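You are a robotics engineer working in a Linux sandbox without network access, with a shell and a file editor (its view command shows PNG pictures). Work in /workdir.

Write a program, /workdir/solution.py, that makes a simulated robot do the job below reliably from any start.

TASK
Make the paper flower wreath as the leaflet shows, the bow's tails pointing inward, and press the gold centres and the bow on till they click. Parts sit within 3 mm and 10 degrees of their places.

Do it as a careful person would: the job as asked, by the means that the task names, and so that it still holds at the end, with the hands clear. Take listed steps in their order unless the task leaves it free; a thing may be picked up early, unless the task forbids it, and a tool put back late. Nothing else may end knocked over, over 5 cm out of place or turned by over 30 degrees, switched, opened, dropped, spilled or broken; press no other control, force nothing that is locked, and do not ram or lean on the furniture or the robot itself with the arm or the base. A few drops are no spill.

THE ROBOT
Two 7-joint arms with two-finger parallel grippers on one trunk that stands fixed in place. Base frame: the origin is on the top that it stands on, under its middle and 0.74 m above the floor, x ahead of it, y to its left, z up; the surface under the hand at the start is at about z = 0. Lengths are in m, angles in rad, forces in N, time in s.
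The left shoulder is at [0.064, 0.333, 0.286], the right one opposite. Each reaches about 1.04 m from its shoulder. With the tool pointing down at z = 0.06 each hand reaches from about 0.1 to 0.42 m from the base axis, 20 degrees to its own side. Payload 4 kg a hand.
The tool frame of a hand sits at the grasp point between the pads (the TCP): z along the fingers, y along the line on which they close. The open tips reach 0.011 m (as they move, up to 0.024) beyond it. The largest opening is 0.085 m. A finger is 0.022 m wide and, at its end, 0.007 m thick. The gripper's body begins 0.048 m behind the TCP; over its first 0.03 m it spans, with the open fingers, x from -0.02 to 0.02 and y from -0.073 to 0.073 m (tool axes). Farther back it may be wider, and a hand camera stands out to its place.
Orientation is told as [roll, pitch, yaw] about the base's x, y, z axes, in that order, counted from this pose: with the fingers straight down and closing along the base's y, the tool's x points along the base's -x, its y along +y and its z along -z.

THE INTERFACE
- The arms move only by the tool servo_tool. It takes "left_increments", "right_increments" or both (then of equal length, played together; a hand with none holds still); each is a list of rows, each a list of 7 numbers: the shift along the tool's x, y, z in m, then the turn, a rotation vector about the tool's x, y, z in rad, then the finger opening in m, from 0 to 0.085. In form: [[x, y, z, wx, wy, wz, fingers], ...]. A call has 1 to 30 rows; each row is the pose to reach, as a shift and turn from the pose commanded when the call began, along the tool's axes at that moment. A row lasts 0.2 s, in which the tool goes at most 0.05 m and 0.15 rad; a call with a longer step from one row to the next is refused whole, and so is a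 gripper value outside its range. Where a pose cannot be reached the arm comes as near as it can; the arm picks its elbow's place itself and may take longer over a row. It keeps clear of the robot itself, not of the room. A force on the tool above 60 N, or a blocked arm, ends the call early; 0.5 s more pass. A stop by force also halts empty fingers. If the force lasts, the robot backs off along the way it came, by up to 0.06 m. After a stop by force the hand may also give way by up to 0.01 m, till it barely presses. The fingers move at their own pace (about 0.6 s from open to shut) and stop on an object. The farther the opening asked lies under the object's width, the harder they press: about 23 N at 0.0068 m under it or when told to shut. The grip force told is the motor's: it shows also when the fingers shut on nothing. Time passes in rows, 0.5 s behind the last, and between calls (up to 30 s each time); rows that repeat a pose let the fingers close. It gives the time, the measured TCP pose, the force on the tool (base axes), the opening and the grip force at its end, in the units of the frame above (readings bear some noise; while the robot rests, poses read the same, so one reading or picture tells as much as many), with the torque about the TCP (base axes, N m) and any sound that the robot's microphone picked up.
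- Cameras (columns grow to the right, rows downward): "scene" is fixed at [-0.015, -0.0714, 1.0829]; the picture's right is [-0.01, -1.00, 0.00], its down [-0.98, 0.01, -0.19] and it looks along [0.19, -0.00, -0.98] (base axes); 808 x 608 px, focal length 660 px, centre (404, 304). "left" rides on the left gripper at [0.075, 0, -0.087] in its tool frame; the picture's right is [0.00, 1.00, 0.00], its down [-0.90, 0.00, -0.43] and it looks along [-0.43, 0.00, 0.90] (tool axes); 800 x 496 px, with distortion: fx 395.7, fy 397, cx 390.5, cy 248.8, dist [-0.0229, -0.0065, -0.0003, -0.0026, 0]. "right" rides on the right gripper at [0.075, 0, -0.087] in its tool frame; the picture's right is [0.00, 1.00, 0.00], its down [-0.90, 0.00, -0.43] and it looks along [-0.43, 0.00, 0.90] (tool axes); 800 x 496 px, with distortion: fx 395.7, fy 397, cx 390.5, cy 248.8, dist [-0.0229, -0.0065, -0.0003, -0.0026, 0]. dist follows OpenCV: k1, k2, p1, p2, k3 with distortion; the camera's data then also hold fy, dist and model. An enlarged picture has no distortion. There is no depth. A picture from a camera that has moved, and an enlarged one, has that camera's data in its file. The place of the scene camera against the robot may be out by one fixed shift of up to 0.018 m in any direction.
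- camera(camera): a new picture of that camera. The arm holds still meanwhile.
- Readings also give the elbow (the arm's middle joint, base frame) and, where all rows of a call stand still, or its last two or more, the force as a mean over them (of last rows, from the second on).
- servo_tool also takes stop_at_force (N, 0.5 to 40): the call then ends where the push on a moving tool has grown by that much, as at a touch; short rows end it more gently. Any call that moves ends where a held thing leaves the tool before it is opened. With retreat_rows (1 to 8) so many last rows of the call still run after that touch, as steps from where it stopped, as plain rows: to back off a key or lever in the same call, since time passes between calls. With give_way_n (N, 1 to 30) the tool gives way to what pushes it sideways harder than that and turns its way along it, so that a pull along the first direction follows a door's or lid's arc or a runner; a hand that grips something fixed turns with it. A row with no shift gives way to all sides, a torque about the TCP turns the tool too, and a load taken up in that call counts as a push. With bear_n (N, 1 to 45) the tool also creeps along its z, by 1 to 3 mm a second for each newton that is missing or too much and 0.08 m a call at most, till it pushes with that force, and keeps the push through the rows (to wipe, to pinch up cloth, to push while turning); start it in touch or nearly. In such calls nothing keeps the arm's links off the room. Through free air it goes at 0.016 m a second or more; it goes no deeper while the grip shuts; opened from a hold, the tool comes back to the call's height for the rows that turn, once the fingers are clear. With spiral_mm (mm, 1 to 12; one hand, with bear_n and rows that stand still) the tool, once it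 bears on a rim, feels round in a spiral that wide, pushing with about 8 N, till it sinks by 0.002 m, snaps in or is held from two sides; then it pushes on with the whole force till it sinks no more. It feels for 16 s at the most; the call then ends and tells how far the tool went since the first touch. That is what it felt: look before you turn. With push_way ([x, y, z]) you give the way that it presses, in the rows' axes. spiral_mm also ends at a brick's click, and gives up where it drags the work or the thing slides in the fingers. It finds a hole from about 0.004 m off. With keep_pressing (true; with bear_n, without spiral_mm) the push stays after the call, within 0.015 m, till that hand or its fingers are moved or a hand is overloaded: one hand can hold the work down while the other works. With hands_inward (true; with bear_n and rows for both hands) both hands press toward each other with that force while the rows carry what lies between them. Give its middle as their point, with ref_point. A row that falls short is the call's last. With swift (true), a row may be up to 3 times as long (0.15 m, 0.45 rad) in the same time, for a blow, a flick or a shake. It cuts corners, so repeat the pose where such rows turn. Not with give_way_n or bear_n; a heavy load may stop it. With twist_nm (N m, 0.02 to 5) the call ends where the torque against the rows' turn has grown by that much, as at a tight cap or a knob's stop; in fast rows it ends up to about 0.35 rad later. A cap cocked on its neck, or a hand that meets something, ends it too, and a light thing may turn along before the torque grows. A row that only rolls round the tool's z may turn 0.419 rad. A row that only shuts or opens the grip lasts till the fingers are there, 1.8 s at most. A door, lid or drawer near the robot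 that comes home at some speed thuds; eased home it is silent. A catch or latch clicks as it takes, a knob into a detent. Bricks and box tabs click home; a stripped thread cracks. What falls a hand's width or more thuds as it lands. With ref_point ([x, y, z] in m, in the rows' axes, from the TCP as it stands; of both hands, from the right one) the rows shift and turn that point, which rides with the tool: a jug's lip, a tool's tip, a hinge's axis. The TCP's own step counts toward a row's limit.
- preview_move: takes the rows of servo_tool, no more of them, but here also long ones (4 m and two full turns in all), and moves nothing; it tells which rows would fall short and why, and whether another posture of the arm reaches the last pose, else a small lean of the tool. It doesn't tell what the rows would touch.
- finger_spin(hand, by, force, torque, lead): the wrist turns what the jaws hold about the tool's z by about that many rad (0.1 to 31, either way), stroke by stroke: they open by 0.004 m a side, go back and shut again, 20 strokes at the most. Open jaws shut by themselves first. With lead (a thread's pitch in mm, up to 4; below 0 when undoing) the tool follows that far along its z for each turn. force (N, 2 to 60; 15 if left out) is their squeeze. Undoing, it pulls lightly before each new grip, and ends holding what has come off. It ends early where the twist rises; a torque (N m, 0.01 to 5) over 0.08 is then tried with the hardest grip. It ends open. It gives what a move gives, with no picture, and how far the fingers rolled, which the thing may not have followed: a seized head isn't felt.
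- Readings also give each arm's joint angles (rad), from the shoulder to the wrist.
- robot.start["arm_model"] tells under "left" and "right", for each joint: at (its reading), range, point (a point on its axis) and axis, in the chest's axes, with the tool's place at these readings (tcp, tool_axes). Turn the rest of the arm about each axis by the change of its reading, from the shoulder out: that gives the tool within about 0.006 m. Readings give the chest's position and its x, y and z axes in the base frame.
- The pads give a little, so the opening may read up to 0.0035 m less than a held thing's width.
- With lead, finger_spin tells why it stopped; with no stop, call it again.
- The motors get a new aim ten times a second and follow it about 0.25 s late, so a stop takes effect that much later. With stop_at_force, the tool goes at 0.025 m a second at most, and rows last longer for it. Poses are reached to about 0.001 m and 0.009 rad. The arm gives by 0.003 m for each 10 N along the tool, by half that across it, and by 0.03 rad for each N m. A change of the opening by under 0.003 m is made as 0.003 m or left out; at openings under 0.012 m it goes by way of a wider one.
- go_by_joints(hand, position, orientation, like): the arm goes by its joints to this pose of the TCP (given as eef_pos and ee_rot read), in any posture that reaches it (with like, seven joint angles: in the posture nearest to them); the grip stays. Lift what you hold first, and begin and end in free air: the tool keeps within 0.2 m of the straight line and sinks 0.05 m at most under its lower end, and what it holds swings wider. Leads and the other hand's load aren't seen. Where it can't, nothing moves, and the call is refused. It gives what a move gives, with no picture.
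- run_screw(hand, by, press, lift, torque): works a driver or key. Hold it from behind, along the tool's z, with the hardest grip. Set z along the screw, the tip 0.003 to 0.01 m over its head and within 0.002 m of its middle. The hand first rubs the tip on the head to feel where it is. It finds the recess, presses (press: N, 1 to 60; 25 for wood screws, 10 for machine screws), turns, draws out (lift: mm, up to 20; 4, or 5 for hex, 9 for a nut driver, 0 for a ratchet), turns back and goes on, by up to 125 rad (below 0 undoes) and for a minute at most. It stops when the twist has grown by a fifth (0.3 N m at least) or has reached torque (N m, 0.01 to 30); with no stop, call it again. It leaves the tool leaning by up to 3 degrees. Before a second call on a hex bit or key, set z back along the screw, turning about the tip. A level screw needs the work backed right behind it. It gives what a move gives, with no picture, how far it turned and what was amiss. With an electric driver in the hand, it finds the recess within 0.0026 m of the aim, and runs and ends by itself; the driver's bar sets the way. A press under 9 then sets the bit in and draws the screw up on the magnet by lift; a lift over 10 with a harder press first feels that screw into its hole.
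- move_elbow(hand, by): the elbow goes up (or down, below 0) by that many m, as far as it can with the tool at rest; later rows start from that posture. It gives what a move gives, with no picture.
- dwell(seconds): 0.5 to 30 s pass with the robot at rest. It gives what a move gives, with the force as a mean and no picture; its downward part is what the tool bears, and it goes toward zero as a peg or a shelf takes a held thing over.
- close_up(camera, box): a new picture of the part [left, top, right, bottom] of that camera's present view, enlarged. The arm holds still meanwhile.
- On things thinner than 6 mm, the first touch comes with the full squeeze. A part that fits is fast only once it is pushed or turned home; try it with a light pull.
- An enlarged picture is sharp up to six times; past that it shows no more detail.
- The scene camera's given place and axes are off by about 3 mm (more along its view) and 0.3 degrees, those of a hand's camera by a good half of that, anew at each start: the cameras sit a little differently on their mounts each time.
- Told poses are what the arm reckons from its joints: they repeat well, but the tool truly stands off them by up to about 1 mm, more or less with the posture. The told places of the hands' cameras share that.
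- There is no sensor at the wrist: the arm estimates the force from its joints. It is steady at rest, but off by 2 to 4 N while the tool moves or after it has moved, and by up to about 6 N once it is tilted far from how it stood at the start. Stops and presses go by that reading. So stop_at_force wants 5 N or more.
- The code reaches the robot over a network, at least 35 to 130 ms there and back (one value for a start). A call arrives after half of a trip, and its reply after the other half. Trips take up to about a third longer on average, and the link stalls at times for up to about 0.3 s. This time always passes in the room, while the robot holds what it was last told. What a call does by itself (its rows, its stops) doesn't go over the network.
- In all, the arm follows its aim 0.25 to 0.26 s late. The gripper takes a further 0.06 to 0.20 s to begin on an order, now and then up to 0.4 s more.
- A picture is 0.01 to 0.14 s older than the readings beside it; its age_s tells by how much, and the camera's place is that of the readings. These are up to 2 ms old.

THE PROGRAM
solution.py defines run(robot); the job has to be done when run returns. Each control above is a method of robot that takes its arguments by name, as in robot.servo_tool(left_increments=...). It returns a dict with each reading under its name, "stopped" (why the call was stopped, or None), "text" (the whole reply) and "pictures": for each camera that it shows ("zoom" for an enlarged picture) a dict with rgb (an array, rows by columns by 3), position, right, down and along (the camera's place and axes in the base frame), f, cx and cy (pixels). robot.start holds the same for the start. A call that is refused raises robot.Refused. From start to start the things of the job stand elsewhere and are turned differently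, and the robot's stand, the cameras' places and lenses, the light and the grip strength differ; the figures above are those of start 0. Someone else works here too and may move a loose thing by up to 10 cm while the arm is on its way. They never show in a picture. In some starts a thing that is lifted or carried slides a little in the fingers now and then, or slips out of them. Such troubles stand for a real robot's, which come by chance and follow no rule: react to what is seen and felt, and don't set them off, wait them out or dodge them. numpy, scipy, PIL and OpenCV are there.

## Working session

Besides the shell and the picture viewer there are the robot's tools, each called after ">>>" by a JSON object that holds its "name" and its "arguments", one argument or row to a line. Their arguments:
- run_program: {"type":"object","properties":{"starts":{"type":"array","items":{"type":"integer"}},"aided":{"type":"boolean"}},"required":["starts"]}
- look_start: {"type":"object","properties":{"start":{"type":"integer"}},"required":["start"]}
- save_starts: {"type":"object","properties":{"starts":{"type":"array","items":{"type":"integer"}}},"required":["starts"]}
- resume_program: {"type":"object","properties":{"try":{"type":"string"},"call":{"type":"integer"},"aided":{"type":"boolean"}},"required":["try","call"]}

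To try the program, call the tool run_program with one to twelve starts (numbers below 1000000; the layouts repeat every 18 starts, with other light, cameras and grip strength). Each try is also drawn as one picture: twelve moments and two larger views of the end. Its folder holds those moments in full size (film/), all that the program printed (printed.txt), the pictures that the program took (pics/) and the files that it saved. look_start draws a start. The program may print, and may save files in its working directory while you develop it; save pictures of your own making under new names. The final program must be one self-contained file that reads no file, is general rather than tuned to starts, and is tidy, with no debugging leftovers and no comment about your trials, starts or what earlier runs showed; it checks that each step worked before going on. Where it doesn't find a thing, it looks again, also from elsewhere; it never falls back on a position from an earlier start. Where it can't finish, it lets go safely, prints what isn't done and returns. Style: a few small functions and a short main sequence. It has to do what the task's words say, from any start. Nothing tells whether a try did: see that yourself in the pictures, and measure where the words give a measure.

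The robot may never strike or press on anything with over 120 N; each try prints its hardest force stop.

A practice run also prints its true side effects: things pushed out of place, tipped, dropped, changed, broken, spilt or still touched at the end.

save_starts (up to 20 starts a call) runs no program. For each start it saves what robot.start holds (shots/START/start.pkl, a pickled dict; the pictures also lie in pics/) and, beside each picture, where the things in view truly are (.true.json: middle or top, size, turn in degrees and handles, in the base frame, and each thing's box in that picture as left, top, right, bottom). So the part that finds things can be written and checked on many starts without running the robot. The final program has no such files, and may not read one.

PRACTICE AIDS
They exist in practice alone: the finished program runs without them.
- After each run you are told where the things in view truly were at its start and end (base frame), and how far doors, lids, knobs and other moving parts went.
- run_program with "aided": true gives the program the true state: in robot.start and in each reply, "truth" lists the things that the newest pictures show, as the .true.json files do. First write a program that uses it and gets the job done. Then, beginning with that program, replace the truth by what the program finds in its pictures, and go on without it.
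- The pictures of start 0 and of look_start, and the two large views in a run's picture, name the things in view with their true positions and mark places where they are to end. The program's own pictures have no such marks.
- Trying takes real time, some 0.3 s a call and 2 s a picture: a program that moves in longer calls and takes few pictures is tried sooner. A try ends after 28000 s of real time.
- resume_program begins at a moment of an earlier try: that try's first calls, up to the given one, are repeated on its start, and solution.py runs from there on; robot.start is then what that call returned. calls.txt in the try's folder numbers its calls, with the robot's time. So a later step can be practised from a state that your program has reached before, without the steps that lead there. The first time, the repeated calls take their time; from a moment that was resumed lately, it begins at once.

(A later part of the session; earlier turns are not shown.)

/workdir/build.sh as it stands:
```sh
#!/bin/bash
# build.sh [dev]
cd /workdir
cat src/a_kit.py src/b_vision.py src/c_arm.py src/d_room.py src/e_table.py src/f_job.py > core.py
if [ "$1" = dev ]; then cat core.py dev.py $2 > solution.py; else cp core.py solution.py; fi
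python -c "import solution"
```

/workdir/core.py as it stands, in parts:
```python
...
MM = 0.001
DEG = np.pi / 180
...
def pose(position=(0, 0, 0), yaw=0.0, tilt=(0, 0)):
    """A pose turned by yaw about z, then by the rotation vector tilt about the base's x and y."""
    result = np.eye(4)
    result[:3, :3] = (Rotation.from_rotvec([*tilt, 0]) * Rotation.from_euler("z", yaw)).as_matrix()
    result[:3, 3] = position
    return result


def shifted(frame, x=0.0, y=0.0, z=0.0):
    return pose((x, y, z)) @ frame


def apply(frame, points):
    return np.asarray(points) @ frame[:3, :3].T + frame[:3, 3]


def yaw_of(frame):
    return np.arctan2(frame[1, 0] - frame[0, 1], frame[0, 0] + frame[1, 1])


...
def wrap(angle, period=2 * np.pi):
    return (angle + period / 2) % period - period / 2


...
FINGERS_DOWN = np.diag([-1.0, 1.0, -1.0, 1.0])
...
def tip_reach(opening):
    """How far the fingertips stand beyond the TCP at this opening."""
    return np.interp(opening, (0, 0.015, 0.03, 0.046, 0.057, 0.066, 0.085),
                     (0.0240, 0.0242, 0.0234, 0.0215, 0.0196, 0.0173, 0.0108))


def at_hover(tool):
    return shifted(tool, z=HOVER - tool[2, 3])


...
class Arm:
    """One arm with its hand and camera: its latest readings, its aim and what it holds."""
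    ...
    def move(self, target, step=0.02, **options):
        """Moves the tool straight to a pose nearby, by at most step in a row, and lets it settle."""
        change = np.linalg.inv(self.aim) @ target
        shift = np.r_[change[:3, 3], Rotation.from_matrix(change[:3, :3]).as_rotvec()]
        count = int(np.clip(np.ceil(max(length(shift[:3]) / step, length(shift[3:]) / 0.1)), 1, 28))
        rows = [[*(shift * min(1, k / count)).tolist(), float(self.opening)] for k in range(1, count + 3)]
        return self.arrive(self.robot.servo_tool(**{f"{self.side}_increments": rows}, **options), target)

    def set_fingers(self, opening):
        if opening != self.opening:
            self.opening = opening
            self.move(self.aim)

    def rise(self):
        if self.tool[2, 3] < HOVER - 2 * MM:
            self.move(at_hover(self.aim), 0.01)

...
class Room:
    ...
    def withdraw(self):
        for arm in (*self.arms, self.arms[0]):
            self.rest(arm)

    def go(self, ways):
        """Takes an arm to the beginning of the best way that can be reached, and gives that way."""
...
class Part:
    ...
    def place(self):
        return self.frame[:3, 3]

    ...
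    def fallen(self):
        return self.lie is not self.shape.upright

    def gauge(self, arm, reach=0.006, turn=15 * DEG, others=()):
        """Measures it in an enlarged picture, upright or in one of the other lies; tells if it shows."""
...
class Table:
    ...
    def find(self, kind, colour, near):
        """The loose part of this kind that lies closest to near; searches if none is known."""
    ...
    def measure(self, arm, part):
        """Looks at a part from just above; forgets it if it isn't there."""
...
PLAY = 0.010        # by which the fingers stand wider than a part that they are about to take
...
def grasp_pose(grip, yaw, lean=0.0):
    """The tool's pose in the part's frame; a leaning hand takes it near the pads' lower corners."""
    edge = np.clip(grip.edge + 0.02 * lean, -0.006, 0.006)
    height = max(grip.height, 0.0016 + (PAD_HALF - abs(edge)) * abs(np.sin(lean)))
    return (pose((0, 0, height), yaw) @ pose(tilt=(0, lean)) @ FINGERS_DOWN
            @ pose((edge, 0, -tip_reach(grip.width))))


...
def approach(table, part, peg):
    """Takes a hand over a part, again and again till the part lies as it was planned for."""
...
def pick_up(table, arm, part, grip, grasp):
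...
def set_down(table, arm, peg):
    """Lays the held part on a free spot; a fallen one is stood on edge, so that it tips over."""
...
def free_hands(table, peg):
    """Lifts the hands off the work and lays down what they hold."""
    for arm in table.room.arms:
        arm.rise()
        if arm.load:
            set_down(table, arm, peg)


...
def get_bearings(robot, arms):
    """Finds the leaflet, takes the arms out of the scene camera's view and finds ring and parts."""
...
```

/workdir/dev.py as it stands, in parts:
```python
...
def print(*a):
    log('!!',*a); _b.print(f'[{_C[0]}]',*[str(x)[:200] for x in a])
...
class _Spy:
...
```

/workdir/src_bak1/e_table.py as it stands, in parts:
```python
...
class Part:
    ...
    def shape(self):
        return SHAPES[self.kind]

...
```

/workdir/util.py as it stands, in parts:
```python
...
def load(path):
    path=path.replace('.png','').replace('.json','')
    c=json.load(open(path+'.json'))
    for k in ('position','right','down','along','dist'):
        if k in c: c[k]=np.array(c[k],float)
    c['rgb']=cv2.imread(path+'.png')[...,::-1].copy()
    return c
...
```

```bash
cd /workdir && cat src/e_table.py dev.py x3.py x4.py lg.sh sub.py pv.py
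```

```text
# ---------------------------------------------------------------- what lies on the table

class Part:
    """A part with the pose and the lie in which it was last seen."""

    def __init__(self, kind, colour, frame):
        self.kind, self.colour, self.frame = kind, colour, frame
        self.shape, self.lie = SHAPES[kind], SHAPES[kind].upright

    @property
    def place(self):
        return self.frame[:3, 3]

    @property
    def fallen(self):
        return self.lie is not self.shape.upright

    def gauge(self, arm, reach=0.006, turn=15 * DEG, others=()):
        """Measures it in an enlarged picture, upright or in one of the other lies; tells if it shows."""
        picture = arm.look(self.place + (0, 0, 0.005), self.shape.radius + reach + 0.002)
        lies = (self.shape.upright, *others)
        frames, scores = zip(*(close_pose(picture, lie, self.frame, reach, turn) for lie in lies))
        best = np.argmax([scores[0] + 0.04, *scores[1:]])
        if scores[best] > 0.55:
            self.lie, self.frame = lies[best], frames[best]
        return scores[best] > 0.55


@dataclass(eq=False)
class Load:
    part: Part
    grip: Grip
    hold: np.ndarray        # the part's pose in the tool frame
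    least_width: float      # fingers that stand closer have lost it


class Table:
    """Where the ring and the loose parts were last seen, and how to look for them."""

    def __init__(self, robot, room):
        self.robot, self.room = robot, room
        self.parts, self.ring = [], pose((0.3, 0, 0))
        self.seen = np.zeros(TABLE.shape[:2], bool)
        self.scene_shift = np.zeros(3)

    def survey(self, picture):
        spheres = np.concatenate([MAST, *(arm.spheres() for arm in self.room.arms)])
        return top_view(picture, self.room.leaflet, spheres)

    def scene(self):
        return Picture.of(self.robot.camera(camera="scene")["pictures"]["scene"], self.scene_shift)

    def note(self, picture):
        """Enters the loose parts that a picture shows."""
        masks, shown = self.survey(picture)
        self.seen |= shown
        masks["green"] &= np.abs(length(TABLE[..., :2] - self.ring[:2, 3]) - PEG_CIRCLE) > 0.029
        for kind, colour, place in find_blobs(masks, shown):
            known = any((part.kind, part.colour) == (kind, colour) and length((part.place - place)[:2]) < 0.012
                        for part in self.parts)
            mounted = min(length((place - peg_tip(self.ring, peg))[:2]) for peg in FLOWERS) < 0.02
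            if known or mounted or length(place - self.ring[:3, 3]) > REGION:
                continue
            frame, score = rough_pose(picture, SHAPES[kind].upright, pose(place), 0.01)
            if score > 0.27:
                self.parts = [part for part in self.parts if length((part.place - place)[:2]) > 0.018]
                self.parts.append(Part(kind, colour, frame))

    def forget(self, part):
        self.parts = [other for other in self.parts if other is not part]

    def view(self, point, arms):
        """Takes one of the arms to where its camera overlooks a point, and gives that arm."""
        options = [(2 * abs(lean) + 10 * abs(back - 0.235),
                    [pose(point, yaw) @ pose(tilt=(0, lean)) @ FINGERS_DOWN @ pose((0, 0, -back))], None)
                   for yaw, lean, back in product(np.arange(0, 360, 30) * DEG, (0, -0.35, 0.35), (0.235, 0.17))]
        return self.room.go([way for arm in arms for way in self.room.ways(arm, arm.opening, options)]).arm

    def explore(self, near, arms):
        """Yields pictures of the table piece by piece: round near first, then where none has looked."""
        weight = (np.exp(-(length(TABLE - near) / 0.12) ** 2)
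                  + np.exp(-(length(TABLE - self.ring[:3, 3]) / 0.35) ** 2) * np.where(self.seen, 0.1, 0.4))
        weight *= self.room.free(TABLE).min(0) > 0
        for _ in range(16):
            gain = cv2.blur(weight, (75, 75)) * (weight > 0)
            point = TABLE[np.unravel_index(gain.argmax(), gain.shape)]
            try:
                picture = self.view(point, arms).look()
            except Setback:
                weight *= length(TABLE - point) > 0.12
                continue
            shown = cv2.erode(self.survey(picture)[1].astype(np.uint8), np.ones((25, 25))) > 0
            weight *= ~shown & (length(TABLE - point) > 0.05)
            yield picture

    def locate_ring(self, arms):
        """Measures the ring from above; that also tells how the scene camera is shifted."""
        spotted, share = find_ring(self.survey(self.scene())[0])
        for picture in self.explore(spotted if share > 0.3 else self.ring[:3, 3], arms):
            middle, seen = find_ring(self.survey(picture)[0])
            if seen < 0.3:
                continue
            arm = self.view(middle, arms)
            middle, _ = find_ring(self.survey(arm.look())[0])
            ring, score = ring_pose(arm.look(middle, 0.11), middle)
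            if score > 0.5:
                self.ring = ring
                if share > 0.55 and length(ring[:3, 3] - spotted) < 0.04:
                    self.scene_shift += ring[:3, 3] - spotted
                return
        raise Setback("the ring is not to be seen")

    def find(self, kind, colour, near):
        """The loose part of this kind that lies closest to near; searches if none is known."""
        def known():
            parts = [part for part in self.parts if (part.kind, part.colour) == (kind, colour)]
            return min(parts, key=lambda part: length(part.place - near), default=None)

        if not known():
            self.note(self.scene())
        search = self.explore(near, self.room.arms)
        while not known():
            picture = next(search, None)
            if picture is None:
                raise Setback("it is nowhere to be seen")
            self.note(picture)
        return known()

    def measure(self, arm, part):
        """Looks at a part from just above; forgets it if it isn't there."""
        picture = arm.look()
        self.note(picture)
        part.frame, _ = rough_pose(picture, part.lie, part.frame, 0.012)
        if part not in self.parts or not part.gauge(arm, 0.004, np.pi, part.shape.fallen):
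            self.forget(part)
            raise Setback("it is not where it was seen")
        if tilt_of(part.frame) < 4 * DEG:
            part.frame = pose(part.place, yaw_of(part.frame))
        part.frame[2, 3] = max(part.frame[2, 3], -0.6 * MM)

    def space(self, points, apart_from=None):
        """The level distance of points from the ring and the loose parts."""
        distance = np.abs(length(points[..., :2] - self.ring[:2, 3]) - PEG_CIRCLE) - (RING_OUTER - PEG_CIRCLE)
        for part in self.parts:
            if part is not apart_from:
                distance = np.minimum(distance, length((points - part.place)[..., :2]) - part.shape.radius)
        return distance




# ---- development overlay
np.set_printoptions(precision=3,suppress=True,linewidth=220)
import time as _time, builtins as _b
_N=[0];_C=[0];_T=[0.0];_F=[]
def log(*a):
    if not _F: _F.append(open('log.txt','w'))
    _b.print(*a,file=_F[0],flush=True)
def print(*a):
    log('!!',*a); _b.print(f'[{_C[0]}]',*[str(x)[:200] for x in a])
def fmt(T): return None if T is None else f"({T[0,3]*1e3:.1f},{T[1,3]*1e3:.1f},{T[2,3]*1e3:.1f}) yaw {yaw_of(T)/DEG:.1f} tilt {tilt_of(T)/DEG:.1f}"
def draw(name,picture,lines,point,half,step):
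    v=picture.around(point,half,step); im=np.clip(np.exp(v.log)-8,0,255).astype(np.uint8)[...,::-1].copy()
    for a in v.project(lines[:,0]): cv2.circle(im,tuple(np.round(a*16).astype(int).tolist()),14,(0,255,255),-1,cv2.LINE_AA,4)
    cv2.putText(im,f'{_C[0]} {name}',(3,14),0,0.5,(255,255,0)); cv2.imwrite(f'd{_C[0]:04d}_{name}.jpg',im)
class _Spy:
    def __init__(s,r): s.r=r; s.start=r.start; s.Refused=r.Refused
    def __getattr__(s,name):
        def f(**k):
            _C[0]+=1
            try: r=getattr(s.r,name)(**k)
            except s.r.Refused as e: log(_C[0],name,'REFUSED',e,k); raise
            side=k.get('hand') or ('left' if 'left_increments' in k else 'right' if 'right_increments' in k else None)
            if side:
                p=np.array(r[side+'_eef_pos'])*1e3; a=np.array(r[side+'_ee_rot'])/DEG
                extra={k:v for k,v in r.items() if not k.startswith(('left','right','chest')) and k not in ('text','pictures','time_s','arm_model','truth','head pan, tilt') and v is not None}
                log(f"  {_C[0]} t{r['time_s']:.0f} {name[:2]} {side[0]} {p.round(1)} {a.round(1)} w {r[side+'_grip_width']*1e3:.1f} g {r[side+'_grasp_force']} F {r[side+'_contact_force']} q {np.array(r[side+'_joint angles']).round(2)} {extra or ''}")
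            else: log(f"  {_C[0]} {name} {k}")
            return r
        return f
_run=run
def run(robot): _run(_Spy(robot))
_cp,_ro,_pg,_rp,_fl=close_pose,rough_pose,find_peg,ring_pose,find_leaflet
def close_pose(p,s,g,*a):
    f,sh=_cp(p,s,g,*a)
    if s.marks is not None: log('    exact',fmt(f),round(sh,2))
    if sh>0.55 or s.marks is not None:
        r=0.016 if s.body is not None else length(s.outline).max()+0.008
        draw('close%d'%(sh*100),p,outline(p,s,f) if s.marks is None else apply(f,s.marks),g[:3,3]+(0,0,0.005),r,r/160)
    return f,sh
def rough_pose(p,s,g,*a):
    f,sc=_ro(p,s,g,*a); log('    rough',fmt(g),'->',fmt(f),round(float(sc),2))
    return f,sc
def find_peg(p,g,r):
    t=_pg(p,g,r); log('    peg',g*1e3,None if t is None else t*1e3); draw('peg',p,edges(circle(1*MM,0,10))+(g if t is None else t),g,0.012,0.075*MM); return t
def ring_pose(p,m):
    f,sc=_rp(p,m); log('    ring',fmt(f),sc); draw('ring',p,np.concatenate([edges(circle(4*MM,0,8))+peg_tip(f,k) for k in PEGS]),m,0.11,0.4*MM); return f,sc
def find_leaflet(p):
    f,sc=_fl(p); log('leaflet',fmt(f),sc); return f,sc
_mount=mount
def mount(table,*a):
    log('=== STEP',a,[f'{p.colour[:2]}{p.kind[:2]}{p.place[0]*1e3:.0f},{p.place[1]*1e3:.0f}' for p in table.parts]); return _mount(table,*a)
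_go=Room.go
def _go2(s,ways):
    w=_go(s,ways); c=s.clearance(w.arm,w.joints,w.opening,s.other(w.arm).spheres())[:,:3].min(0)
    log(f'    way {w.arm.side} cost {w.cost:.1f} clear {c*1e3}',(f'width {w.choice[0].width} direct {w.choice[2]}' if isinstance(w.choice,tuple) else '')); return w
Room.go=_go2
_rg=regauge
def regauge(arm):
    h=arm.load.hold; _rg(arm); log(f'    slid {length(h[:3,3]-arm.load.hold[:3,3])*1e3:.1f} hold',fmt(FINGERS_DOWN@arm.load.hold))
_tv=top_view
def top_view(picture,leaflet,spheres):
    import pickle
    m,shown=_tv(picture,leaflet,spheres)
    with open(f'tv{_C[0]:04d}.pkl','wb') as f: pickle.dump((picture.position,leaflet,spheres),f)
    return m,shown

# experiment: tip parts over, then right them again
def run(robot):
    from dataclasses import replace
    robot=_Spy(robot)
    arms=[Arm(robot,'left'),Arm(robot,'right')]
    table=get_bearings(robot,arms)
    for kind,colour,g,pl,lean in (('small','blue',1,-30,80),('leaf','green',1,-30,80),('large','red',1,-30,80),('bow','purple',0,-30,80),('centre','gold',0,0,70),('centre','gold',0,-24,65),('centre','gold',0,0,80)):
        try:
            part=table.find(kind,colour,table.ring[:3,3])
            grip=part.lie.grips[g]
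            for _ in range(2):
                ways=[]
                for arm in arms:
                    opts=[(0,[at_hover(part.frame@grasp_pose(grip,y*DEG,pl*DEG)),part.frame@grasp_pose(grip,y*DEG,pl*DEG)],(grip,grasp_pose(grip,y*DEG,pl*DEG),False)) for y in grip.yaws]
                    ways+=table.room.ways(arm,grip.width+PLAY,opts)
                way=table.room.go(ways); table.measure(way.arm,part)
            pick_up(table,way.arm,part,grip,way.choice[1])
            part.lie=part.shape.fallen[0]; way.arm.load.grip=replace(grip,tipped=lean*DEG); set_down(table,way.arm,'red')
        except (Setback,ValueError) as e:
            print(kind,'not tipped',e); free_hands(table,'red'); continue
        for n in range(6):
            try:
                free_hands(table,'red')
                part=table.find(kind,colour,part.place)
                arm,grip,grasp,direct=approach(table,part,'red')
                print(kind,'lie',(part.shape.upright,*part.shape.fallen).index(part.lie))
                if not part.fallen: break
                pick_up(table,arm,part,grip,grasp); print('width',arm.width,'lean',round(tilt_of(arm.tool)/DEG))
                set_down(table,arm,'red')
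            except Setback as e: print(kind,e)
    table.room.withdraw()

# experiment: hub grips
def run(robot):
    from dataclasses import replace
    robot=_Spy(robot)
    arms=[Arm(robot,'left'),Arm(robot,'right')]
    table=get_bearings(robot,arms)
    for kind,colour in (('small','blue'),('large','red')):
        part=table.find(kind,colour,table.ring[:3,3]); grip=part.lie.grips[1]; pl=-30
        for _ in range(2):
            ways=[]
            for arm in arms:
                opts=[(0,[at_hover(part.frame@grasp_pose(grip,y*DEG,pl*DEG)),part.frame@grasp_pose(grip,y*DEG,pl*DEG)],(grip,grasp_pose(grip,y*DEG,pl*DEG),False)) for y in grip.yaws]
                ways+=table.room.ways(arm,grip.width+PLAY,opts)
            way=table.room.go(ways); table.measure(way.arm,part)
        pick_up(table,way.arm,part,grip,way.choice[1])
        part.lie=part.shape.fallen[0]; way.arm.load.grip=replace(grip,tipped=80*DEG); set_down(table,way.arm,'red')
        arm,grip,grasp,direct=approach(table,part,'red')
        y0=yaw_of(arm.tool@FINGERS_DOWN); top=grip.height+0.0023; print(kind,arm.side,part.fallen,'top',top)
        def at(yaw,lean,z,edge): return pose((*part.place[:2],z),yaw)@pose(tilt=(0,lean))@FINGERS_DOWN@pose((edge,0,-tip_reach(0.014)))
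        def tipz(edge): return round(apply(arm.tool,(-edge,0,tip_reach(arm.width)))[2]*1e3,1)
        def remeasure(dy):
            arm.set_fingers(0.03); arm.rise(); arm.move(at_hover(at(y0,0,0,0))); table.measure(arm,part)
            return y0+wrap(yaw_of(part.frame)+dy*DEG-y0,60*DEG)
        for dy in (0,30):
            y=remeasure(dy); out=[]
            for op in (0.0,0.016,0.020,0.026):
                arm.move(at(y,0,0.012,0),0.01); arm.set_fingers(op); arm.move(at(y,0,top-0.004 if op else top-0.002,0),0.002); out.append((op,tipz(0),arm.force[2]))
            arm.move(at(y,0,0.012,0),0.004); print('probe yaw',dy,out)
        for lean,edge,depth in ((0,0,2.5),(-12,-0.004,2.0),(-24,-0.008,1.8)):
            for dy in (0,30):
                for op in (0.0124,0.0112):
                    y=remeasure(dy); arm.set_fingers(0.020); T=at(y,lean*DEG,top-depth*MM,edge)
                    arm.move(shifted(T,z=0.01)); arm.move(T,0.003); z0=tipz(edge); arm.set_fingers(op); z1,w1=tipz(edge),arm.width
                    arm.move(shifted(T,z=0.012),0.004); w2=arm.width; 
                    if part.gauge(arm,0.012,3*DEG,part.shape.fallen): pass
                    r=robot.dwell(seconds=0.5); g=r[arm.side+'_grasp_force']
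                    print(f'lean {lean} yaw {dy} op {op}: z {z0}->{z1} w {w1*1e3:.1f}->{w2*1e3:.1f} g {g}')
                    arm.move(shifted(T,z=0.001),0.003); part.frame=pose((*T[:2,3],0)) if 0 else pose((*apply(T,(-edge,0,0.024))[:2],0),yaw_of(part.frame))
        arm.set_fingers(0.03); arm.rise()
    table.room.withdraw()
#!/bin/bash
# lg.sh run from to
awk -v a=$2 -v b=$3 '/^  [0-9]+ /{c=$1} c>=a&&c<=b' runs/$1/log.txt | sed -E 's/ q \[[^]]*\]//; s/\[ +/[/g; s/ +/ /g; s/\{.camera.: .(left|right).(, .box.*)?\}//' | cut -c1-${4:-170}
def sub(f,a,b,n=1):
    f='/workdir/src/'+f if '/' not in f else f
    s=open(f).read(); assert s.count(a)==n,(f,a,s.count(a)); open(f,'w').write(s.replace(a,b))
from t_top import *
ims=[]
for a in sys.argv[1:]:
    run,cs=a.split(':'); pc=piccalls(run)
    for c in cs.split(','):
        im=cv2.resize(cv2.imread(pc[int(c)]),(533,330),interpolation=cv2.INTER_AREA); cv2.putText(im,f'{run[-7:]} {c}',(3,14),0,0.5,(255,255,0)); ims.append(im)
sheet(ims,'/workdir/v/a.png',min(3,len(ims)))
```

```bash
cd /workdir && cat src/b_vision.py
```

```text
# ---------------------------------------------------------------- pictures

HUES = {"red": (1.3, 0.1), "purple": (0.65, 0.9), "blue": (-0.46, 0.42), "green": (-0.42, -0.65),
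        "gold": (0.27, -1.1)}       # log(R / G) and log(B / G) against the grey of the table


class Picture:
    """A picture without distortion, kept as the logarithm of its colours, with its camera."""

    def __init__(self, log, position, axes, focal, centre):
        self.log, self.position, self.axes = log, position, axes
        self.focal, self.centre = focal, centre

    @classmethod
    def of(cls, data, shift=0.0):
        rgb = np.ascontiguousarray(data["rgb"])
        focal = np.array([data["f"], data.get("fy", data["f"])])
        centre = np.array([data["cx"], data["cy"]])
        if data.get("dist") is not None:
            matrix = np.array([[focal[0], 0, centre[0]], [0, focal[1], centre[1]], [0, 0, 1]])
            rgb = cv2.undistort(rgb, matrix, np.array(data["dist"], float))
        axes = np.array([data["right"], data["down"], data["along"]], float)
        return cls(np.log(rgb.astype(np.float32) + 8), np.add(data["position"], shift), axes,
                   focal, centre - 0.5)

    def depth(self, points):
        return (points - self.position) @ self.axes[2]

    def project(self, points):
        local = (points - self.position) @ self.axes.T
        return self.centre + self.focal * local[..., :2] / np.maximum(local[..., 2:], 1e-3)

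    def at_height(self, pixel, z):
        ray = np.r_[(pixel - self.centre) / self.focal, 1] @ self.axes
        return self.position + ray * (z - self.position[2]) / ray[2]

    def box(self, point, half):
        """The pixels' box, of the picture's own proportions, that holds what is within half of point."""
        size = np.array(self.log.shape[1::-1])
        span = size * np.clip(2 * half * self.focal[1] / self.depth(point) / size[1], 1 / 6, 1)
        corner = np.clip(self.project(point) - span / 2, 0, size - span)
        return [int(value) for value in (*corner, *(corner + span))]

    def around(self, point, half, step):
        """The part within half of a point, resampled so that a pixel there measures step."""
        scale = max(self.depth(point), 0.02) / (self.focal * step)
        size = round(half / step)
        offset = size - self.project(point) * scale
        log = self.log
        if scale[0] < 0.9:
            log = cv2.GaussianBlur(log, (0, 0), 0.4 / scale[0])
        log = cv2.warpAffine(log, np.c_[np.diag(scale), offset], (2 * size, 2 * size),
                             flags=cv2.INTER_CUBIC, borderMode=cv2.BORDER_REPLICATE)
        return Picture(log, self.position, self.axes, self.focal * scale,
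                       self.centre * scale + offset)


def sample(image, pixels, order=1):
    return map_coordinates(image, [pixels[..., 1], pixels[..., 0]], order=order)


def blur(image, sigma):
    return cv2.GaussianBlur(image, (0, 0), sigma)


def goldness(log):
    """Positive on gold, near zero or below on the table, the ring and the flowers."""
    red, green, blue = np.moveaxis(log, -1, 0)
    return np.minimum(green - blue, 4 * (red - green) + 0.6) - 2 * np.maximum(red - green - 0.6, 0)


def edge_field(log, spread):
    """The direction of the edges at each pixel, as a complex number of twice their angle."""
    smooth = blur(log, 0.9)
    slope = (cv2.Sobel(smooth, cv2.CV_32F, 1, 0) + 1j * cv2.Sobel(smooth, cv2.CV_32F, 0, 1)) / 8
    field = (slope ** 2).sum(2) / ((np.abs(slope) ** 2).sum(2) + 0.02 ** 2)
    return blur(field.real.astype(np.float32), spread) + 1j * blur(field.imag.astype(np.float32), spread)


def match(picture, outlines, point, reach, step=0.25 * MM, bonus=None):
    """Finds which of the outlines shows best near point: its index, its level shift and its score."""
    size = max(length(lines - point).max() for lines in outlines)
    view = picture.around(point, size + reach + 4 * step, step)
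    field = edge_field(view.log, 1.5)
    span = round(reach / step)
    best = (0, np.zeros(3), -np.inf)
    for index, lines in enumerate(outlines):
        pixels = view.project(lines)
        along = (pixels[:, 1] - pixels[:, 0]) @ [1, 1j]
        corners = np.clip(np.round(pixels[:, 0]).astype(int) - span, 0, len(field) - 2 * span - 1)
        score = sum((field[v:v + 2 * span + 1, u:u + 2 * span + 1] * weight).real
                    for (u, v), weight in zip(corners, -np.conj(along / np.abs(along)) ** 2))
        score /= len(lines)
        if bonus is not None:
            low = len(field) // 2 - span
            score += bonus(view.log)[low:low + 2 * span + 1, low:low + 2 * span + 1]
        if score.max() > best[2]:
            move = np.array(np.unravel_index(score.argmax(), score.shape))[::-1] - span
            best = (index, view.at_height(view.project(point) + move, point[2]) - point, score.max())
    return best


def refine(view, image, lines_at, start, reaches):
    """Fits the parameters of lines_at to edges of image that are darker on the lines' left.

    Gives the parameters and the share of the lines that then lie on an edge.
    """
    values = np.array(start, float)
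    for reach in reaches:
        pixels = view.project(lines_at(values))
        along = pixels[:, 1] - pixels[:, 0]
        normals = along[:, ::-1] * [-1, 1] / length(along)[:, None]
        offsets = np.arange(-reach - 1, reach + 1.01, 0.125)
        profile = sample(image, pixels[:, :1] + offsets[:, None] * normals[:, None], 3)
        rise = profile[:, 16:] - profile[:, :-16]
        found = pixels[:, 0] + offsets[8:-8][rise.argmax(1), None] * normals
        clear = rise.max(1) > 0.3 * np.median(rise.max(1))

        def misses(trial):
            return ((view.project(lines_at(trial)[:, 0]) - found) * normals).sum(1) * clear

        values = least_squares(misses, values, loss="cauchy", f_scale=max(0.6, reach / 5)).x
    return values, np.mean(clear & (np.abs(misses(values)) < 1.0))


def nudged(frame, values):
    """The frame shifted by three values in mm and turned by up to three more, in degrees."""
    result = shifted(frame, *values[:3] * MM)
    turn = np.r_[values[3:], 0, 0, 0][:3] * DEG
    result[:3, :3] = Rotation.from_rotvec(turn).as_matrix() @ frame[:3, :3]
    return result


def outline(picture, lie, frame):
    """The edges that a part so placed shows to the camera."""
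    lines = apply(frame, lie.outline)
    if lie.body is None:
        return lines
    points = apply(frame, lie.body)
    hull = cv2.convexHull(picture.project(points).astype(np.float32), returnPoints=False)[:, 0]
    return np.concatenate([lines, edges(points[np.r_[hull, hull[0]]], 1 * MM)])


def rough_pose(picture, lie, guess, reach, turn=np.pi, step=0.5 * MM):
    """The guessed pose of a part, shifted level and turned onto its outline, and its score."""
    turn = min(turn, lie.period / 2)
    guesses = [guess @ pose(yaw=angle) for angle in np.arange(-turn, turn + DEG, 3 * DEG)]
    outlines = [outline(picture, lie, frame) for frame in guesses]
    index, shift, score = match(picture, outlines, guess[:3, 3], reach, step)
    return shifted(guesses[index], *shift), score


def close_pose(picture, lie, guess, reach, turn):
    """The pose of a part in an enlarged picture, and its score; a print gives height and tilt, too."""
    frame, score = rough_pose(picture, lie, guess, reach, turn, 0.25 * MM if lie.body is None else 0.15 * MM)
    if lie.marks is None:
        return frame, score
    view = picture.around(frame[:3, 3], length(lie.marks).max() + 0.016, 0.1 * MM)
    values, share = refine(view, blur(view.log.mean(2), 1.0),
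                           lambda trial: apply(nudged(frame, trial), lie.marks), np.zeros(6), (10, 7, 4, 3))
    return nudged(frame, values), share * (share > 0.75)


def find_peg(picture, guess, reach):
    """The middle of the flat tip of a peg near guess, or None."""
    def gold_core(log):
        return np.clip(blur(goldness(log), 4), 0, 0.5)

    rim = edges(circle(1 * MM, 0, 20)) + guess
    _, shift, score = match(picture, [rim], guess, reach, 0.08 * MM, gold_core)
    return guess + shift if score > 0.6 else None


def camera_shift(picture, tool, opening):
    """How far a hand's camera truly sits off its told place, judged by the pads, and how well they fit."""
    inner, sole = edges([(-11, 0, -36), (-11, 0, -6)], 3), edges([(-6, 0, 0), (7, 0, 0)], 3)
    tip, heel = edges([(11, 1, -3.7), (11, 6, -3.7)], 1), edges([(-11, 3, -37.5), (-11, 0.5, -37.5)], 1)
    pad = np.concatenate([inner, sole, tip, heel])[:, ::-1] * MM + (0, opening / 2, tip_reach(opening))
    lines = apply(tool, np.concatenate([pad, pad[:, ::-1] * [1, -1, 1]]))
    values, share = refine(picture, blur(picture.log.mean(2), 0.7), lambda trial: lines - trial * MM,
                           np.zeros(3), (16, 12, 8, 4, 2))
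    return tool[:3, :3].T @ values * MM, share


def find_leaflet(pictures):
    """The leaflet's frame, from where its green drawings show, and how well they do."""
    def drawn(scales):
        units = np.concatenate([circle(scale, 0, 7)[:-1] for scale in scales])
        return np.concatenate([on_leaflet(left + 0.045 * units[:, 0], up + half * units[:, 1])
                               for left, up, half in DRAWINGS])

    def green_share(places, points):
        return sum(sample(green, picture.project(places[:, None] + points), 0).mean(1)
                   for picture, green in zip(pictures, greens))

    logs = [picture.log - np.median(picture.log - picture.log[..., 1:2], axis=(0, 1)) for picture in pictures]
    greens = [blur((log @ (-1, 2, -1) > 0.22).astype(np.float32), 1.5) for log in logs]
    place, yaw = np.array([0.45, 0, 0]), 0.0
    for reach, step, turn, turn_step, ink, paper in ((0.33, 0.015, 72, 6, (0.72, 0.8), (0.25, 1.25)),
                                                     (0.021, 0.003, 6, 1, (0.62, 0.88), (0.33, 1.12))):
        grid = np.arange(-reach, reach + 1e-6, step)
        places = place + np.array(list(product(grid, grid, [0])))
        yaws = yaw + np.arange(-turn, turn + 1, turn_step) * DEG
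        scores = np.array([green_share(places, apply(pose(yaw=angle), drawn(ink)))
                           - green_share(places, apply(pose(yaw=angle), drawn(paper))) for angle in yaws])
        best = np.unravel_index(scores.argmax(), scores.shape)
        place, yaw = places[best[1]], yaws[best[0]]
    return pose(place, yaw), scores.max()


CELL, REGION = 0.002, 0.6       # the top view's grid; how far from the ring parts may lie
TABLE = np.stack(np.meshgrid(np.arange(-0.1, 0.9, CELL), np.arange(-0.8, 0.8, CELL), [0.005],
                             indexing="ij"), -1)[:, :, 0]


def cell_of(point):
    index = np.round((point[:2] - TABLE[0, 0, :2]) / CELL).astype(int)
    return tuple(np.clip(index, 0, np.array(TABLE.shape[:2]) - 1))


def top_view(picture, leaflet, spheres):
    """The table from above: a mask for each colour, and the mask of what the picture shows."""
    shown = np.ones(picture.log.shape[:2], np.uint8)
    for *middle, radius in spheres:
        depth = picture.depth(np.array(middle))
        if depth > radius:
            pixel = np.round(picture.project(np.array(middle))).astype(int)
            cv2.circle(shown, tuple(pixel.tolist()), int(picture.focal[0] * radius / depth), 0, -1)
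    pixels = picture.project(TABLE).astype(np.float32)
    shown = cv2.remap(shown, pixels, None, cv2.INTER_NEAREST) > 0

    local = apply(np.linalg.inv(leaflet), TABLE)
    eye = apply(np.linalg.inv(leaflet), picture.position)
    normal = np.array([-np.sin(LEAFLET_SLOPE), 0, np.cos(LEAFLET_SLOPE)])
    share = np.clip(eye @ normal / ((eye - local) @ normal + 1e-9), 0, 1)
    hit = eye + (local - eye) * share[..., None]
    shown &= ~((local[..., 0] > -0.008) & (np.abs(hit[..., 1]) < LEAFLET_HALF + 0.012)
               & (hit[..., 2] < LEAFLET_SHEET)) & (local[..., 0] < LEAFLET_DEPTH)
    distance = length(TABLE - picture.position)
    shown &= (distance < 2 * picture.position[2]) & (picture.depth(TABLE) > 0.02)

    log = cv2.remap(blur(picture.log, 0.6), pixels, None, cv2.INTER_LINEAR)
    if not shown.any():
        return {name: shown for name in (*HUES, "white")}, shown
    tint = log[..., ::2] - log[..., 1:2]
    tint -= np.median(tint[shown & (length(tint) < 0.25)], axis=0)
    hue = (tint @ np.array([value / length(value) for value in HUES.values()]).T).argmax(-1)
    masks = {name: (hue == k) & (length(tint) > 0.42 * length(value)) & shown
             for k, (name, value) in enumerate(HUES.items())}
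    light = np.where(shown, log.mean(-1), 9).astype(np.float32)
    ground = cv2.morphologyEx(light, cv2.MORPH_OPEN, cv2.getStructuringElement(cv2.MORPH_ELLIPSE, (29, 29)))
    bare = (shown & (length(tint) < 0.25) & (light > np.median(light[shown]) - 0.4)).astype(np.float32)
    ground = np.maximum(ground, cv2.blur(light * bare, (61, 61)) / (cv2.blur(bare, (61, 61)) + 1e-6))
    masks["white"] = (light > ground + 0.16) & (bare > 0)
    return masks, shown


def find_blobs(masks, shown):
    """Patches in a top view with the colour and size of a part: (kind, colour, place)."""
    kinds = {"green": ("leaf",), "gold": ("centre",), "purple": ("bow",)}
    inside = cv2.erode(shown.astype(np.uint8), np.ones((5, 5)))
    for colour, mask in masks.items():
        mask = cv2.morphologyEx(mask.astype(np.uint8), cv2.MORPH_CLOSE, np.ones((3, 3)))
        if colour == "white":
            mask = cv2.morphologyEx(mask, cv2.MORPH_OPEN, np.ones((3, 3)))
        for contour in cv2.findContours(mask, cv2.RETR_EXTERNAL, cv2.CHAIN_APPROX_NONE)[0]:
            (column, row), radius = cv2.minEnclosingCircle(contour)
            area = (cv2.contourArea(contour) + len(contour) / 2 + 1) * CELL ** 2
            for kind in kinds.get(colour, ("large", "small")):
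                least, most = SHAPES[kind].areas
                if (least < area < most and abs(radius * CELL - SHAPES[kind].radius) < 0.007
                        and inside[contour[:, 0, 1], contour[:, 0, 0]].mean() > 0.75):
                    yield kind, colour, (TABLE[0, 0] + CELL * np.array([row, column, 0])) * (1, 1, 0)


def find_ring(masks):
    """The middle of the ring in a top view, and the share of it that shows."""
    distance = length(np.mgrid[-58:59, -58:59].T * CELL)
    band = ((distance > RING_INNER) & (distance < RING_OUTER)).astype(np.float32)
    kernel = (band - (1 - band) * (distance < 0.115)) / band.sum()
    score = cv2.filter2D(masks["green"].astype(np.float32), -1, kernel.astype(np.float32))
    return TABLE[np.unravel_index(score.argmax(), score.shape)] * [1, 1, 0], score.max()


def ring_pose(picture, middle):
    """The ring's pose, from the uneven spacing of its pegs, and how well they show."""
    rims = np.concatenate([edges(circle(r, RING_TOP, 60)) for r in (RING_INNER, RING_OUTER)])
    _, shift, _ = match(picture, [rims + middle], middle, 0.01, 0.5 * MM)
    view = picture.around(middle, 0.12, 0.5 * MM)
    gold = cv2.dilate(np.clip(blur(goldness(view.log), 1.2), 0, 0.5), np.ones((5, 5)))
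    rings = [pose(middle + shift, yaw) for yaw in np.arange(0, 360, 0.5) * DEG]
    tips = np.array([[peg_tip(ring, peg) for peg in PEGS] for ring in rings])
    score = sample(blur(gold, 2), view.project(tips)).mean(1) / 0.5
    return rings[score.argmax()], score.max()
```

```bash
cd /workdir && cat > x5.py <<'EOF'

# experiment: hub grips with a preload
def run(robot):
    from dataclasses import replace
    robot=_Spy(robot)
    arms=[Arm(robot,'left'),Arm(robot,'right')]
    table=get_bearings(robot,arms)
    for kind,colour in (('small','blue'),('large','red'),('leaf','green')):
      try:
        part=table.find(kind,colour,table.ring[:3,3]); grip=part.lie.grips[1]; pl=-30
        for _ in range(2):
            ways=[]
            for arm in arms:
                opts=[(0,[at_hover(part.frame@grasp_pose(grip,y*DEG,pl*DEG)),part.frame@grasp_pose(grip,y*DEG,pl*DEG)],(grip,grasp_pose(grip,y*DEG,pl*DEG),False)) for y in grip.yaws]
                ways+=table.room.ways(arm,grip.width+PLAY,opts)
            way=table.room.go(ways); table.measure(way.arm,part)
        pick_up(table,way.arm,part,grip,way.choice[1])
        part.lie=part.shape.fallen[0]; way.arm.load.grip=replace(grip,tipped=80*DEG); set_down(table,way.arm,'red')
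        arm,grip,grasp,direct=approach(table,part,'red')
        y0=yaw_of(arm.tool@FINGERS_DOWN); top=grip.height+0.0023; print(kind,arm.side,part.fallen,'top',top)
        def at(yaw,lean,z,edge): return pose((*part.place[:2],z),yaw)@pose(tilt=(0,lean))@FINGERS_DOWN@pose((edge,0,-tip_reach(0.014)))
        def tipz(edge): return round(apply(arm.tool,(-edge,0,tip_reach(arm.width)))[2]*1e3,1)
        def remeasure(dy):
            arm.set_fingers(0.03); arm.rise(); arm.move(at_hover(at(y0,0,0,0))); 
            if not part.gauge(arm,0.005,30*DEG,part.shape.fallen): print('gauge failed')
            return y0+wrap(yaw_of(part.frame)+dy*DEG-y0,60*DEG)
        for lean,edge in ((0,0),(-8,-0.006),(-14,-0.008),(-22,-0.009)):
            out=[]
            for dy in (0,30):
                for op in (0.0124,0.0115):
                    y=remeasure(dy); arm.set_fingers(0.018); T=at(y,lean*DEG,top-4.5*MM,edge)
                    arm.move(shifted(T,z=0.012)); arm.move(T,0.003); z0=tipz(edge); f0=arm.force[2]; arm.set_fingers(op); z1,w1=tipz(edge),arm.width
                    arm.move(shifted(T,z=0.014),0.003); w2=arm.width
                    r=robot.dwell(seconds=0.5); g=r[arm.side+'_grasp_force']
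                    out.append(f'y{dy} o{op*1e3:.1f}: z{z0}>{z1} F{f0:.0f} w{w1*1e3:.1f}>{w2*1e3:.1f} g{g}')
                    arm.move(shifted(T,z=0.003),0.003); part.frame=pose((*apply(T,(-edge,0,0.024))[:2],0),yaw_of(part.frame))
            print(lean,' | '.join(out))
        arm.set_fingers(0.03); arm.rise()
      except Setback as e: print(kind,e); free_hands(table,'red')
    table.room.withdraw()
EOF
./build.sh dev x5.py
```

```text
(no output)
```

>>> {"name": "run_program", "arguments": {
  "starts": [1,4],
  "aided": true
}}

```text
start 1: the program ran to its end; ended at 714 s after 448 calls; force stops 0; side effects: none; picture: runs/020_start1/film.png
truly, at the start (base frame, m): wreath ring middle [0.32, -0.12, 0.012], turned -90.0 degrees; leaf rosette middle [0.131, -0.085, 0.005], turned 100.0 degrees; large white flower middle [0.075, -0.217, 0.004], turned -104.0 degrees; small white flower middle [0.486, 0.204, 0.003], turned 7.0 degrees; leaf rosette middle [0.464, -0.419, 0.005], turned 165.0 degrees; large red flower middle [0.4, -0.31, 0.004], turned 144.0 degrees; small red flower middle [0.149, -0.169, 0.003], turned 157.0 degrees; leaf rosette middle [0.155, 0.157, 0.005], turned -29.0 degrees; large blue flower middle [0.3, -0.37, 0.004], turned -88.0 degrees; small blue flower middle [0.332, 0.19, 0.003], turned -18.0 degrees; gold flower centre middle [0.137, 0.012, 0.006], turned -137.0 degrees; gold flower centre middle [0.301, 0.056, 0.006], turned 156.0 degrees; gold flower centre middle [0.449, -0.133, 0.006], turned 77.0 degrees; purple paper bow middle [0.334, -0.485, 0.006], turned 23.0 degrees; wreath leaflet middle [0.58, -0.129, 0.133], turned -93.0 degrees
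truly, at the end (base frame, m): wreath ring middle [0.32, -0.12, 0.012], turned -90.0 degrees; leaf rosette middle [0.38, 0.016, 0.005], turned -60.0 degrees; large white flower middle [0.075, -0.217, 0.004], turned -104.0 degrees; small white flower middle [0.486, 0.204, 0.003], turned 7.0 degrees; leaf rosette middle [0.464, -0.419, 0.005], turned 165.0 degrees; large red flower middle [0.285, 0.17, 0.004], turned -108.0 degrees; small red flower middle [0.149, -0.169, 0.003], turned 157.0 degrees; leaf rosette middle [0.155, 0.157, 0.005], turned -29.0 degrees; large blue flower middle [0.3, -0.37, 0.004], turned -88.0 degrees; gold flower centre middle [0.137, 0.012, 0.006], turned -137.0 degrees; gold flower centre middle [0.301, 0.056, 0.006], turned 156.0 degrees; gold flower centre middle [0.449, -0.133, 0.006], turned 77.0 degrees; purple paper bow middle [0.334, -0.485, 0.006], turned 23.0 degrees; wreath leaflet middle [0.58, -0.129, 0.133], turned -93.0 degrees
[43] small left True top 0.0058705
[86] 0 y0 o12.4: z3.3>4.0 F6 w12.9>12.5 g0.0 | y0 o11.5: z3.3>5.5 F8 w11.3>10.5 g0.0 | y30 o12.4: z3.2>3.6 F6 w13.7>13.7 g2.7 | y30 o11.5: z2.9>3.7 F4 w13.7>13.7 g5.7
[130] -8 y0 o12.4: z3.4>3.8 F6 w13.3>13.7 g3.5 | y0 o11.5: z3.5>3.9 F7 w13.3>12.9 g4.8 | y30 o12.4: z3.3>4.1 F7 w13.7>12.9 g2.7 | y30 o11.5: z3.2>4.1 F8 w13.3>12.9 g3.2
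[174] -14 y0 o12.4: z3.5>3.9 F7 w14.0>14.0 g3.5 | y0 o11.5: z3.6>4.4 F6 w13.7>10.5 g0.1 | y30 o12.4: z3.4>4.1 F7 w13.3>12.5 g0.1 | y30 o11.5: z3.5>4.1 F7 w13.3>10.9 g0.2
[218] -22 y0 o12.4: z3.7>4.1 F8 w13.7>12.5 g0.2 | y0 o11.5: z3.6>4.1 F7 w13.7>11.7 g0.1 | y30 o12.4: z3.5>3.9 F7 w13.3>13.3 g1.8 | y30 o11.5: z3.5>4.4 F7 w13.3>12.9 g5.7
[250] large left True top 0.0080665
[293] 0 y0 o12.4: z5.4>6.2 F7 w12.9>12.5 g0.1 | y0 o11.5: z5.6>6.3 F8 w12.5>11.3 g0.0 | y30 o12.4: z5.3>5.8 F7 w13.7>13.7 g4.1 | y30 o11.5: z5.2>5.7 F6 w13.7>13.7 g6.4
[337] -8 y0 o12.4: z5.4>5.9 F9 w14.0>14.0 g4.0 | y0 o11.5: z5.5>6.2 F9 w14.0>14.0 g9.2 | y30 o12.4: z5.7>6.3 F9 w13.3>12.1 g0.0 | y30 o11.5: z5.6>6.3 F8 w13.3>12.9 g3.9
[381] -14 y0 o12.4: z5.6>6.0 F8 w14.0>14.0 g3.0 | y0 o11.5: z5.7>6.4 F6 w13.7>11.3 g0.1 | y30 o12.4: z5.6>6.0 F7 w13.3>12.9 g1.8 | y30 o11.5: z5.7>6.7 F6 w13.3>10.9 g0.1
[425] -22 y0 o12.4: z5.6>6.4 F8 w13.7>12.1 g0.0 | y0 o11.5: z6.0>6.7 F8 w13.3>10.9 g0.0 | y30 o12.4: z5.5>6.2 F9 w13.3>13.3 g2.8 | y30 o11.5: z5.7>6.5 F9 w13.3>12.9 g5.8
[448] leaf no arm can get there

start 4: the program ran to its end; ended at 1051 s after 638 calls; force stops 0; side effects: none; picture: runs/020_start4/film.png
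truly, at the start (base frame, m): wreath ring middle [0.262, -0.013, 0.012], turned -90.0 degrees; leaf rosette middle [0.318, 0.398, 0.005], turned 153.0 degrees; large white flower middle [0.402, -0.009, 0.004], turned -87.0 degrees; small white flower middle [0.405, 0.078, 0.003], turned -87.0 degrees; leaf rosette middle [0.072, -0.102, 0.005], turned -33.0 degrees; large red flower middle [0.334, 0.148, 0.004], turned 54.0 degrees; small red flower middle [0.311, -0.148, 0.003], turned -1.0 degrees; leaf rosette middle [0.193, 0.362, 0.005], turned 60.0 degrees; large blue flower middle [0.438, -0.255, 0.004], turned -149.0 degrees; small blue flower middle [0.04, 0.192, 0.003], turned 134.0 degrees; gold flower centre middle [0.251, 0.221, 0.006], turned -75.0 degrees; gold flower centre middle [0.132, 0.182, 0.006], turned 109.0 degrees; gold flower centre middle [0.356, -0.18, 0.006], turned 100.0 degrees; purple paper bow middle [0.131, -0.214, 0.006], turned -133.0 degrees; wreath leaflet middle [0.551, 0.03, 0.133], turned -90.0 degrees
truly, at the end (base frame, m): 
[41] small left True top 0.0058705
[84] 0 y0 o12.4: z3.1>5.3 F3 w11.0>13.7 g0.0 | y0 o11.5: z3.2>5.5 F2 w11.8>11.8 g0.1 | y30 o12.4: z2.7>3.2 F3 w14.1>14.1 g3.4 | y30 o11.5: z2.8>3.5 F3 w14.1>10.3 g0.0
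[128] -8 y0 o12.4: z3.1>3.8 F4 w13.7>13.7 g2.1 | y0 o11.5: z3.4>3.9 F4 w13.7>13.7 g4.1 | y30 o12.4: z3.4>4.0 F4 w14.1>14.1 g3.0 | y30 o11.5: z3.1>4.1 F4 w14.1>14.1 g6.1
[172] -14 y0 o12.4: z3.1>3.8 F3 w13.3>13.3 g2.7 | y0 o11.5: z3.4>4.1 F4 w13.3>12.9 g3.1 | y30 o12.4: z3.1>3.8 F2 w14.1>14.1 g2.8 | y30 o11.5: z3.3>4.1 F3 w13.7>13.7 g5.5
[216] -22 y0 o12.4: z3.2>4.1 F3 w13.3>12.9 g1.5 | y0 o11.5: z3.7>4.5 F5 w12.9>12.9 g11.0 | y30 o12.4: z3.4>6.4 F3 w11.8>12.2 g0.0 | y30 o11.5: z3.1>4.1 F4 w13.7>9.9 g0.1
[248] large right True top 0.0080665
[291] 0 y0 o12.4: z4.5>6.7 F5 w10.6>13.3 g0.0 | y0 o11.5: z4.6>6.3 F4 w12.2>11.0 g0.1 | y30 o12.4: z4.2>5.0 F5 w13.7>13.7 g2.3 | y30 o11.5: z4.5>4.6 F4 w13.7>13.7 g4.6
[335] -8 y0 o12.4: z4.7>4.9 F4 w14.1>14.1 g3.6 | y0 o11.5: z4.4>5.1 F3 w14.1>14.1 g4.2 | y30 o12.4: z4.6>5.1 F6 w13.3>13.3 g1.8 | y30 o11.5: z4.8>5.1 F5 w13.3>12.9 g3.4
[379] -14 y0 o12.4: z4.4>5.3 F5 w13.7>13.7 g3.3 | y0 o11.5: z4.5>4.9 F3 w14.1>14.1 g4.7 | y30 o12.4: z4.6>5.5 F5 w12.9>12.9 g4.9 | y30 o11.5: z4.5>5.6 F5 w12.9>12.9 g2.1
[423] -22 y0 o12.4: z4.5>5.0 F3 w13.3>12.5 g0.0 | y0 o11.5: z4.4>5.3 F4 w12.9>11.8 g0.0 | y30 o12.4: z4.2>5.8 F5 w13.7>13.7 g0.2 | y30 o11.5: z4.5>5.4 F3 w12.9>12.9 g2.2
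[459] leaf right True top 0.009439
[502] 0 y0 o12.4: z5.8>8.1 F3 w11.0>13.7 g0.0 | y0 o11.5: z5.8>8.2 F4 w12.2>11.8 g0.1 | y30 o12.4: z5.7>6.1 F3 w13.7>13.7 g2.4 | y30 o11.5: z5.5>6.4 F4 w13.7>13.7 g4.4
[546] -8 y0 o12.4: z6.3>6.7 F6 w13.7>13.7 g2.7 | y0 o11.5: z6.1>6.5 F5 w13.7>12.9 g4.1 | y30 o12.4: z6.3>7.2 F6 w13.7>13.7 g7.0 | y30 o11.5: z6.4>6.8 F5 w13.7>13.7 g6.4
[590] -14 y0 o12.4: z6.2>7.4 F5 w12.9>13.3 g0.0 | y0 o11.5: z6.3>7.1 F5 w12.9>12.9 g3.0 | y30 o12.4: z6.3>7.1 F6 w13.7>13.3 g0.0 | y30 o11.5: z6.0>7.5 F5 w13.3>11.0 g0.0
[634] -22 y0 o12.4: z6.6>7.5 F6 w13.3>12.9 g5.1 | y0 o11.5: z6.6>6.9 F4 w12.9>12.9 g3.2 | y30 o12.4: z6.5>9.6 F6 w11.8>12.2 g0.0 | y30 o11.5: z6.7>7.6 F8 w13.7>10.6 g0.1
```

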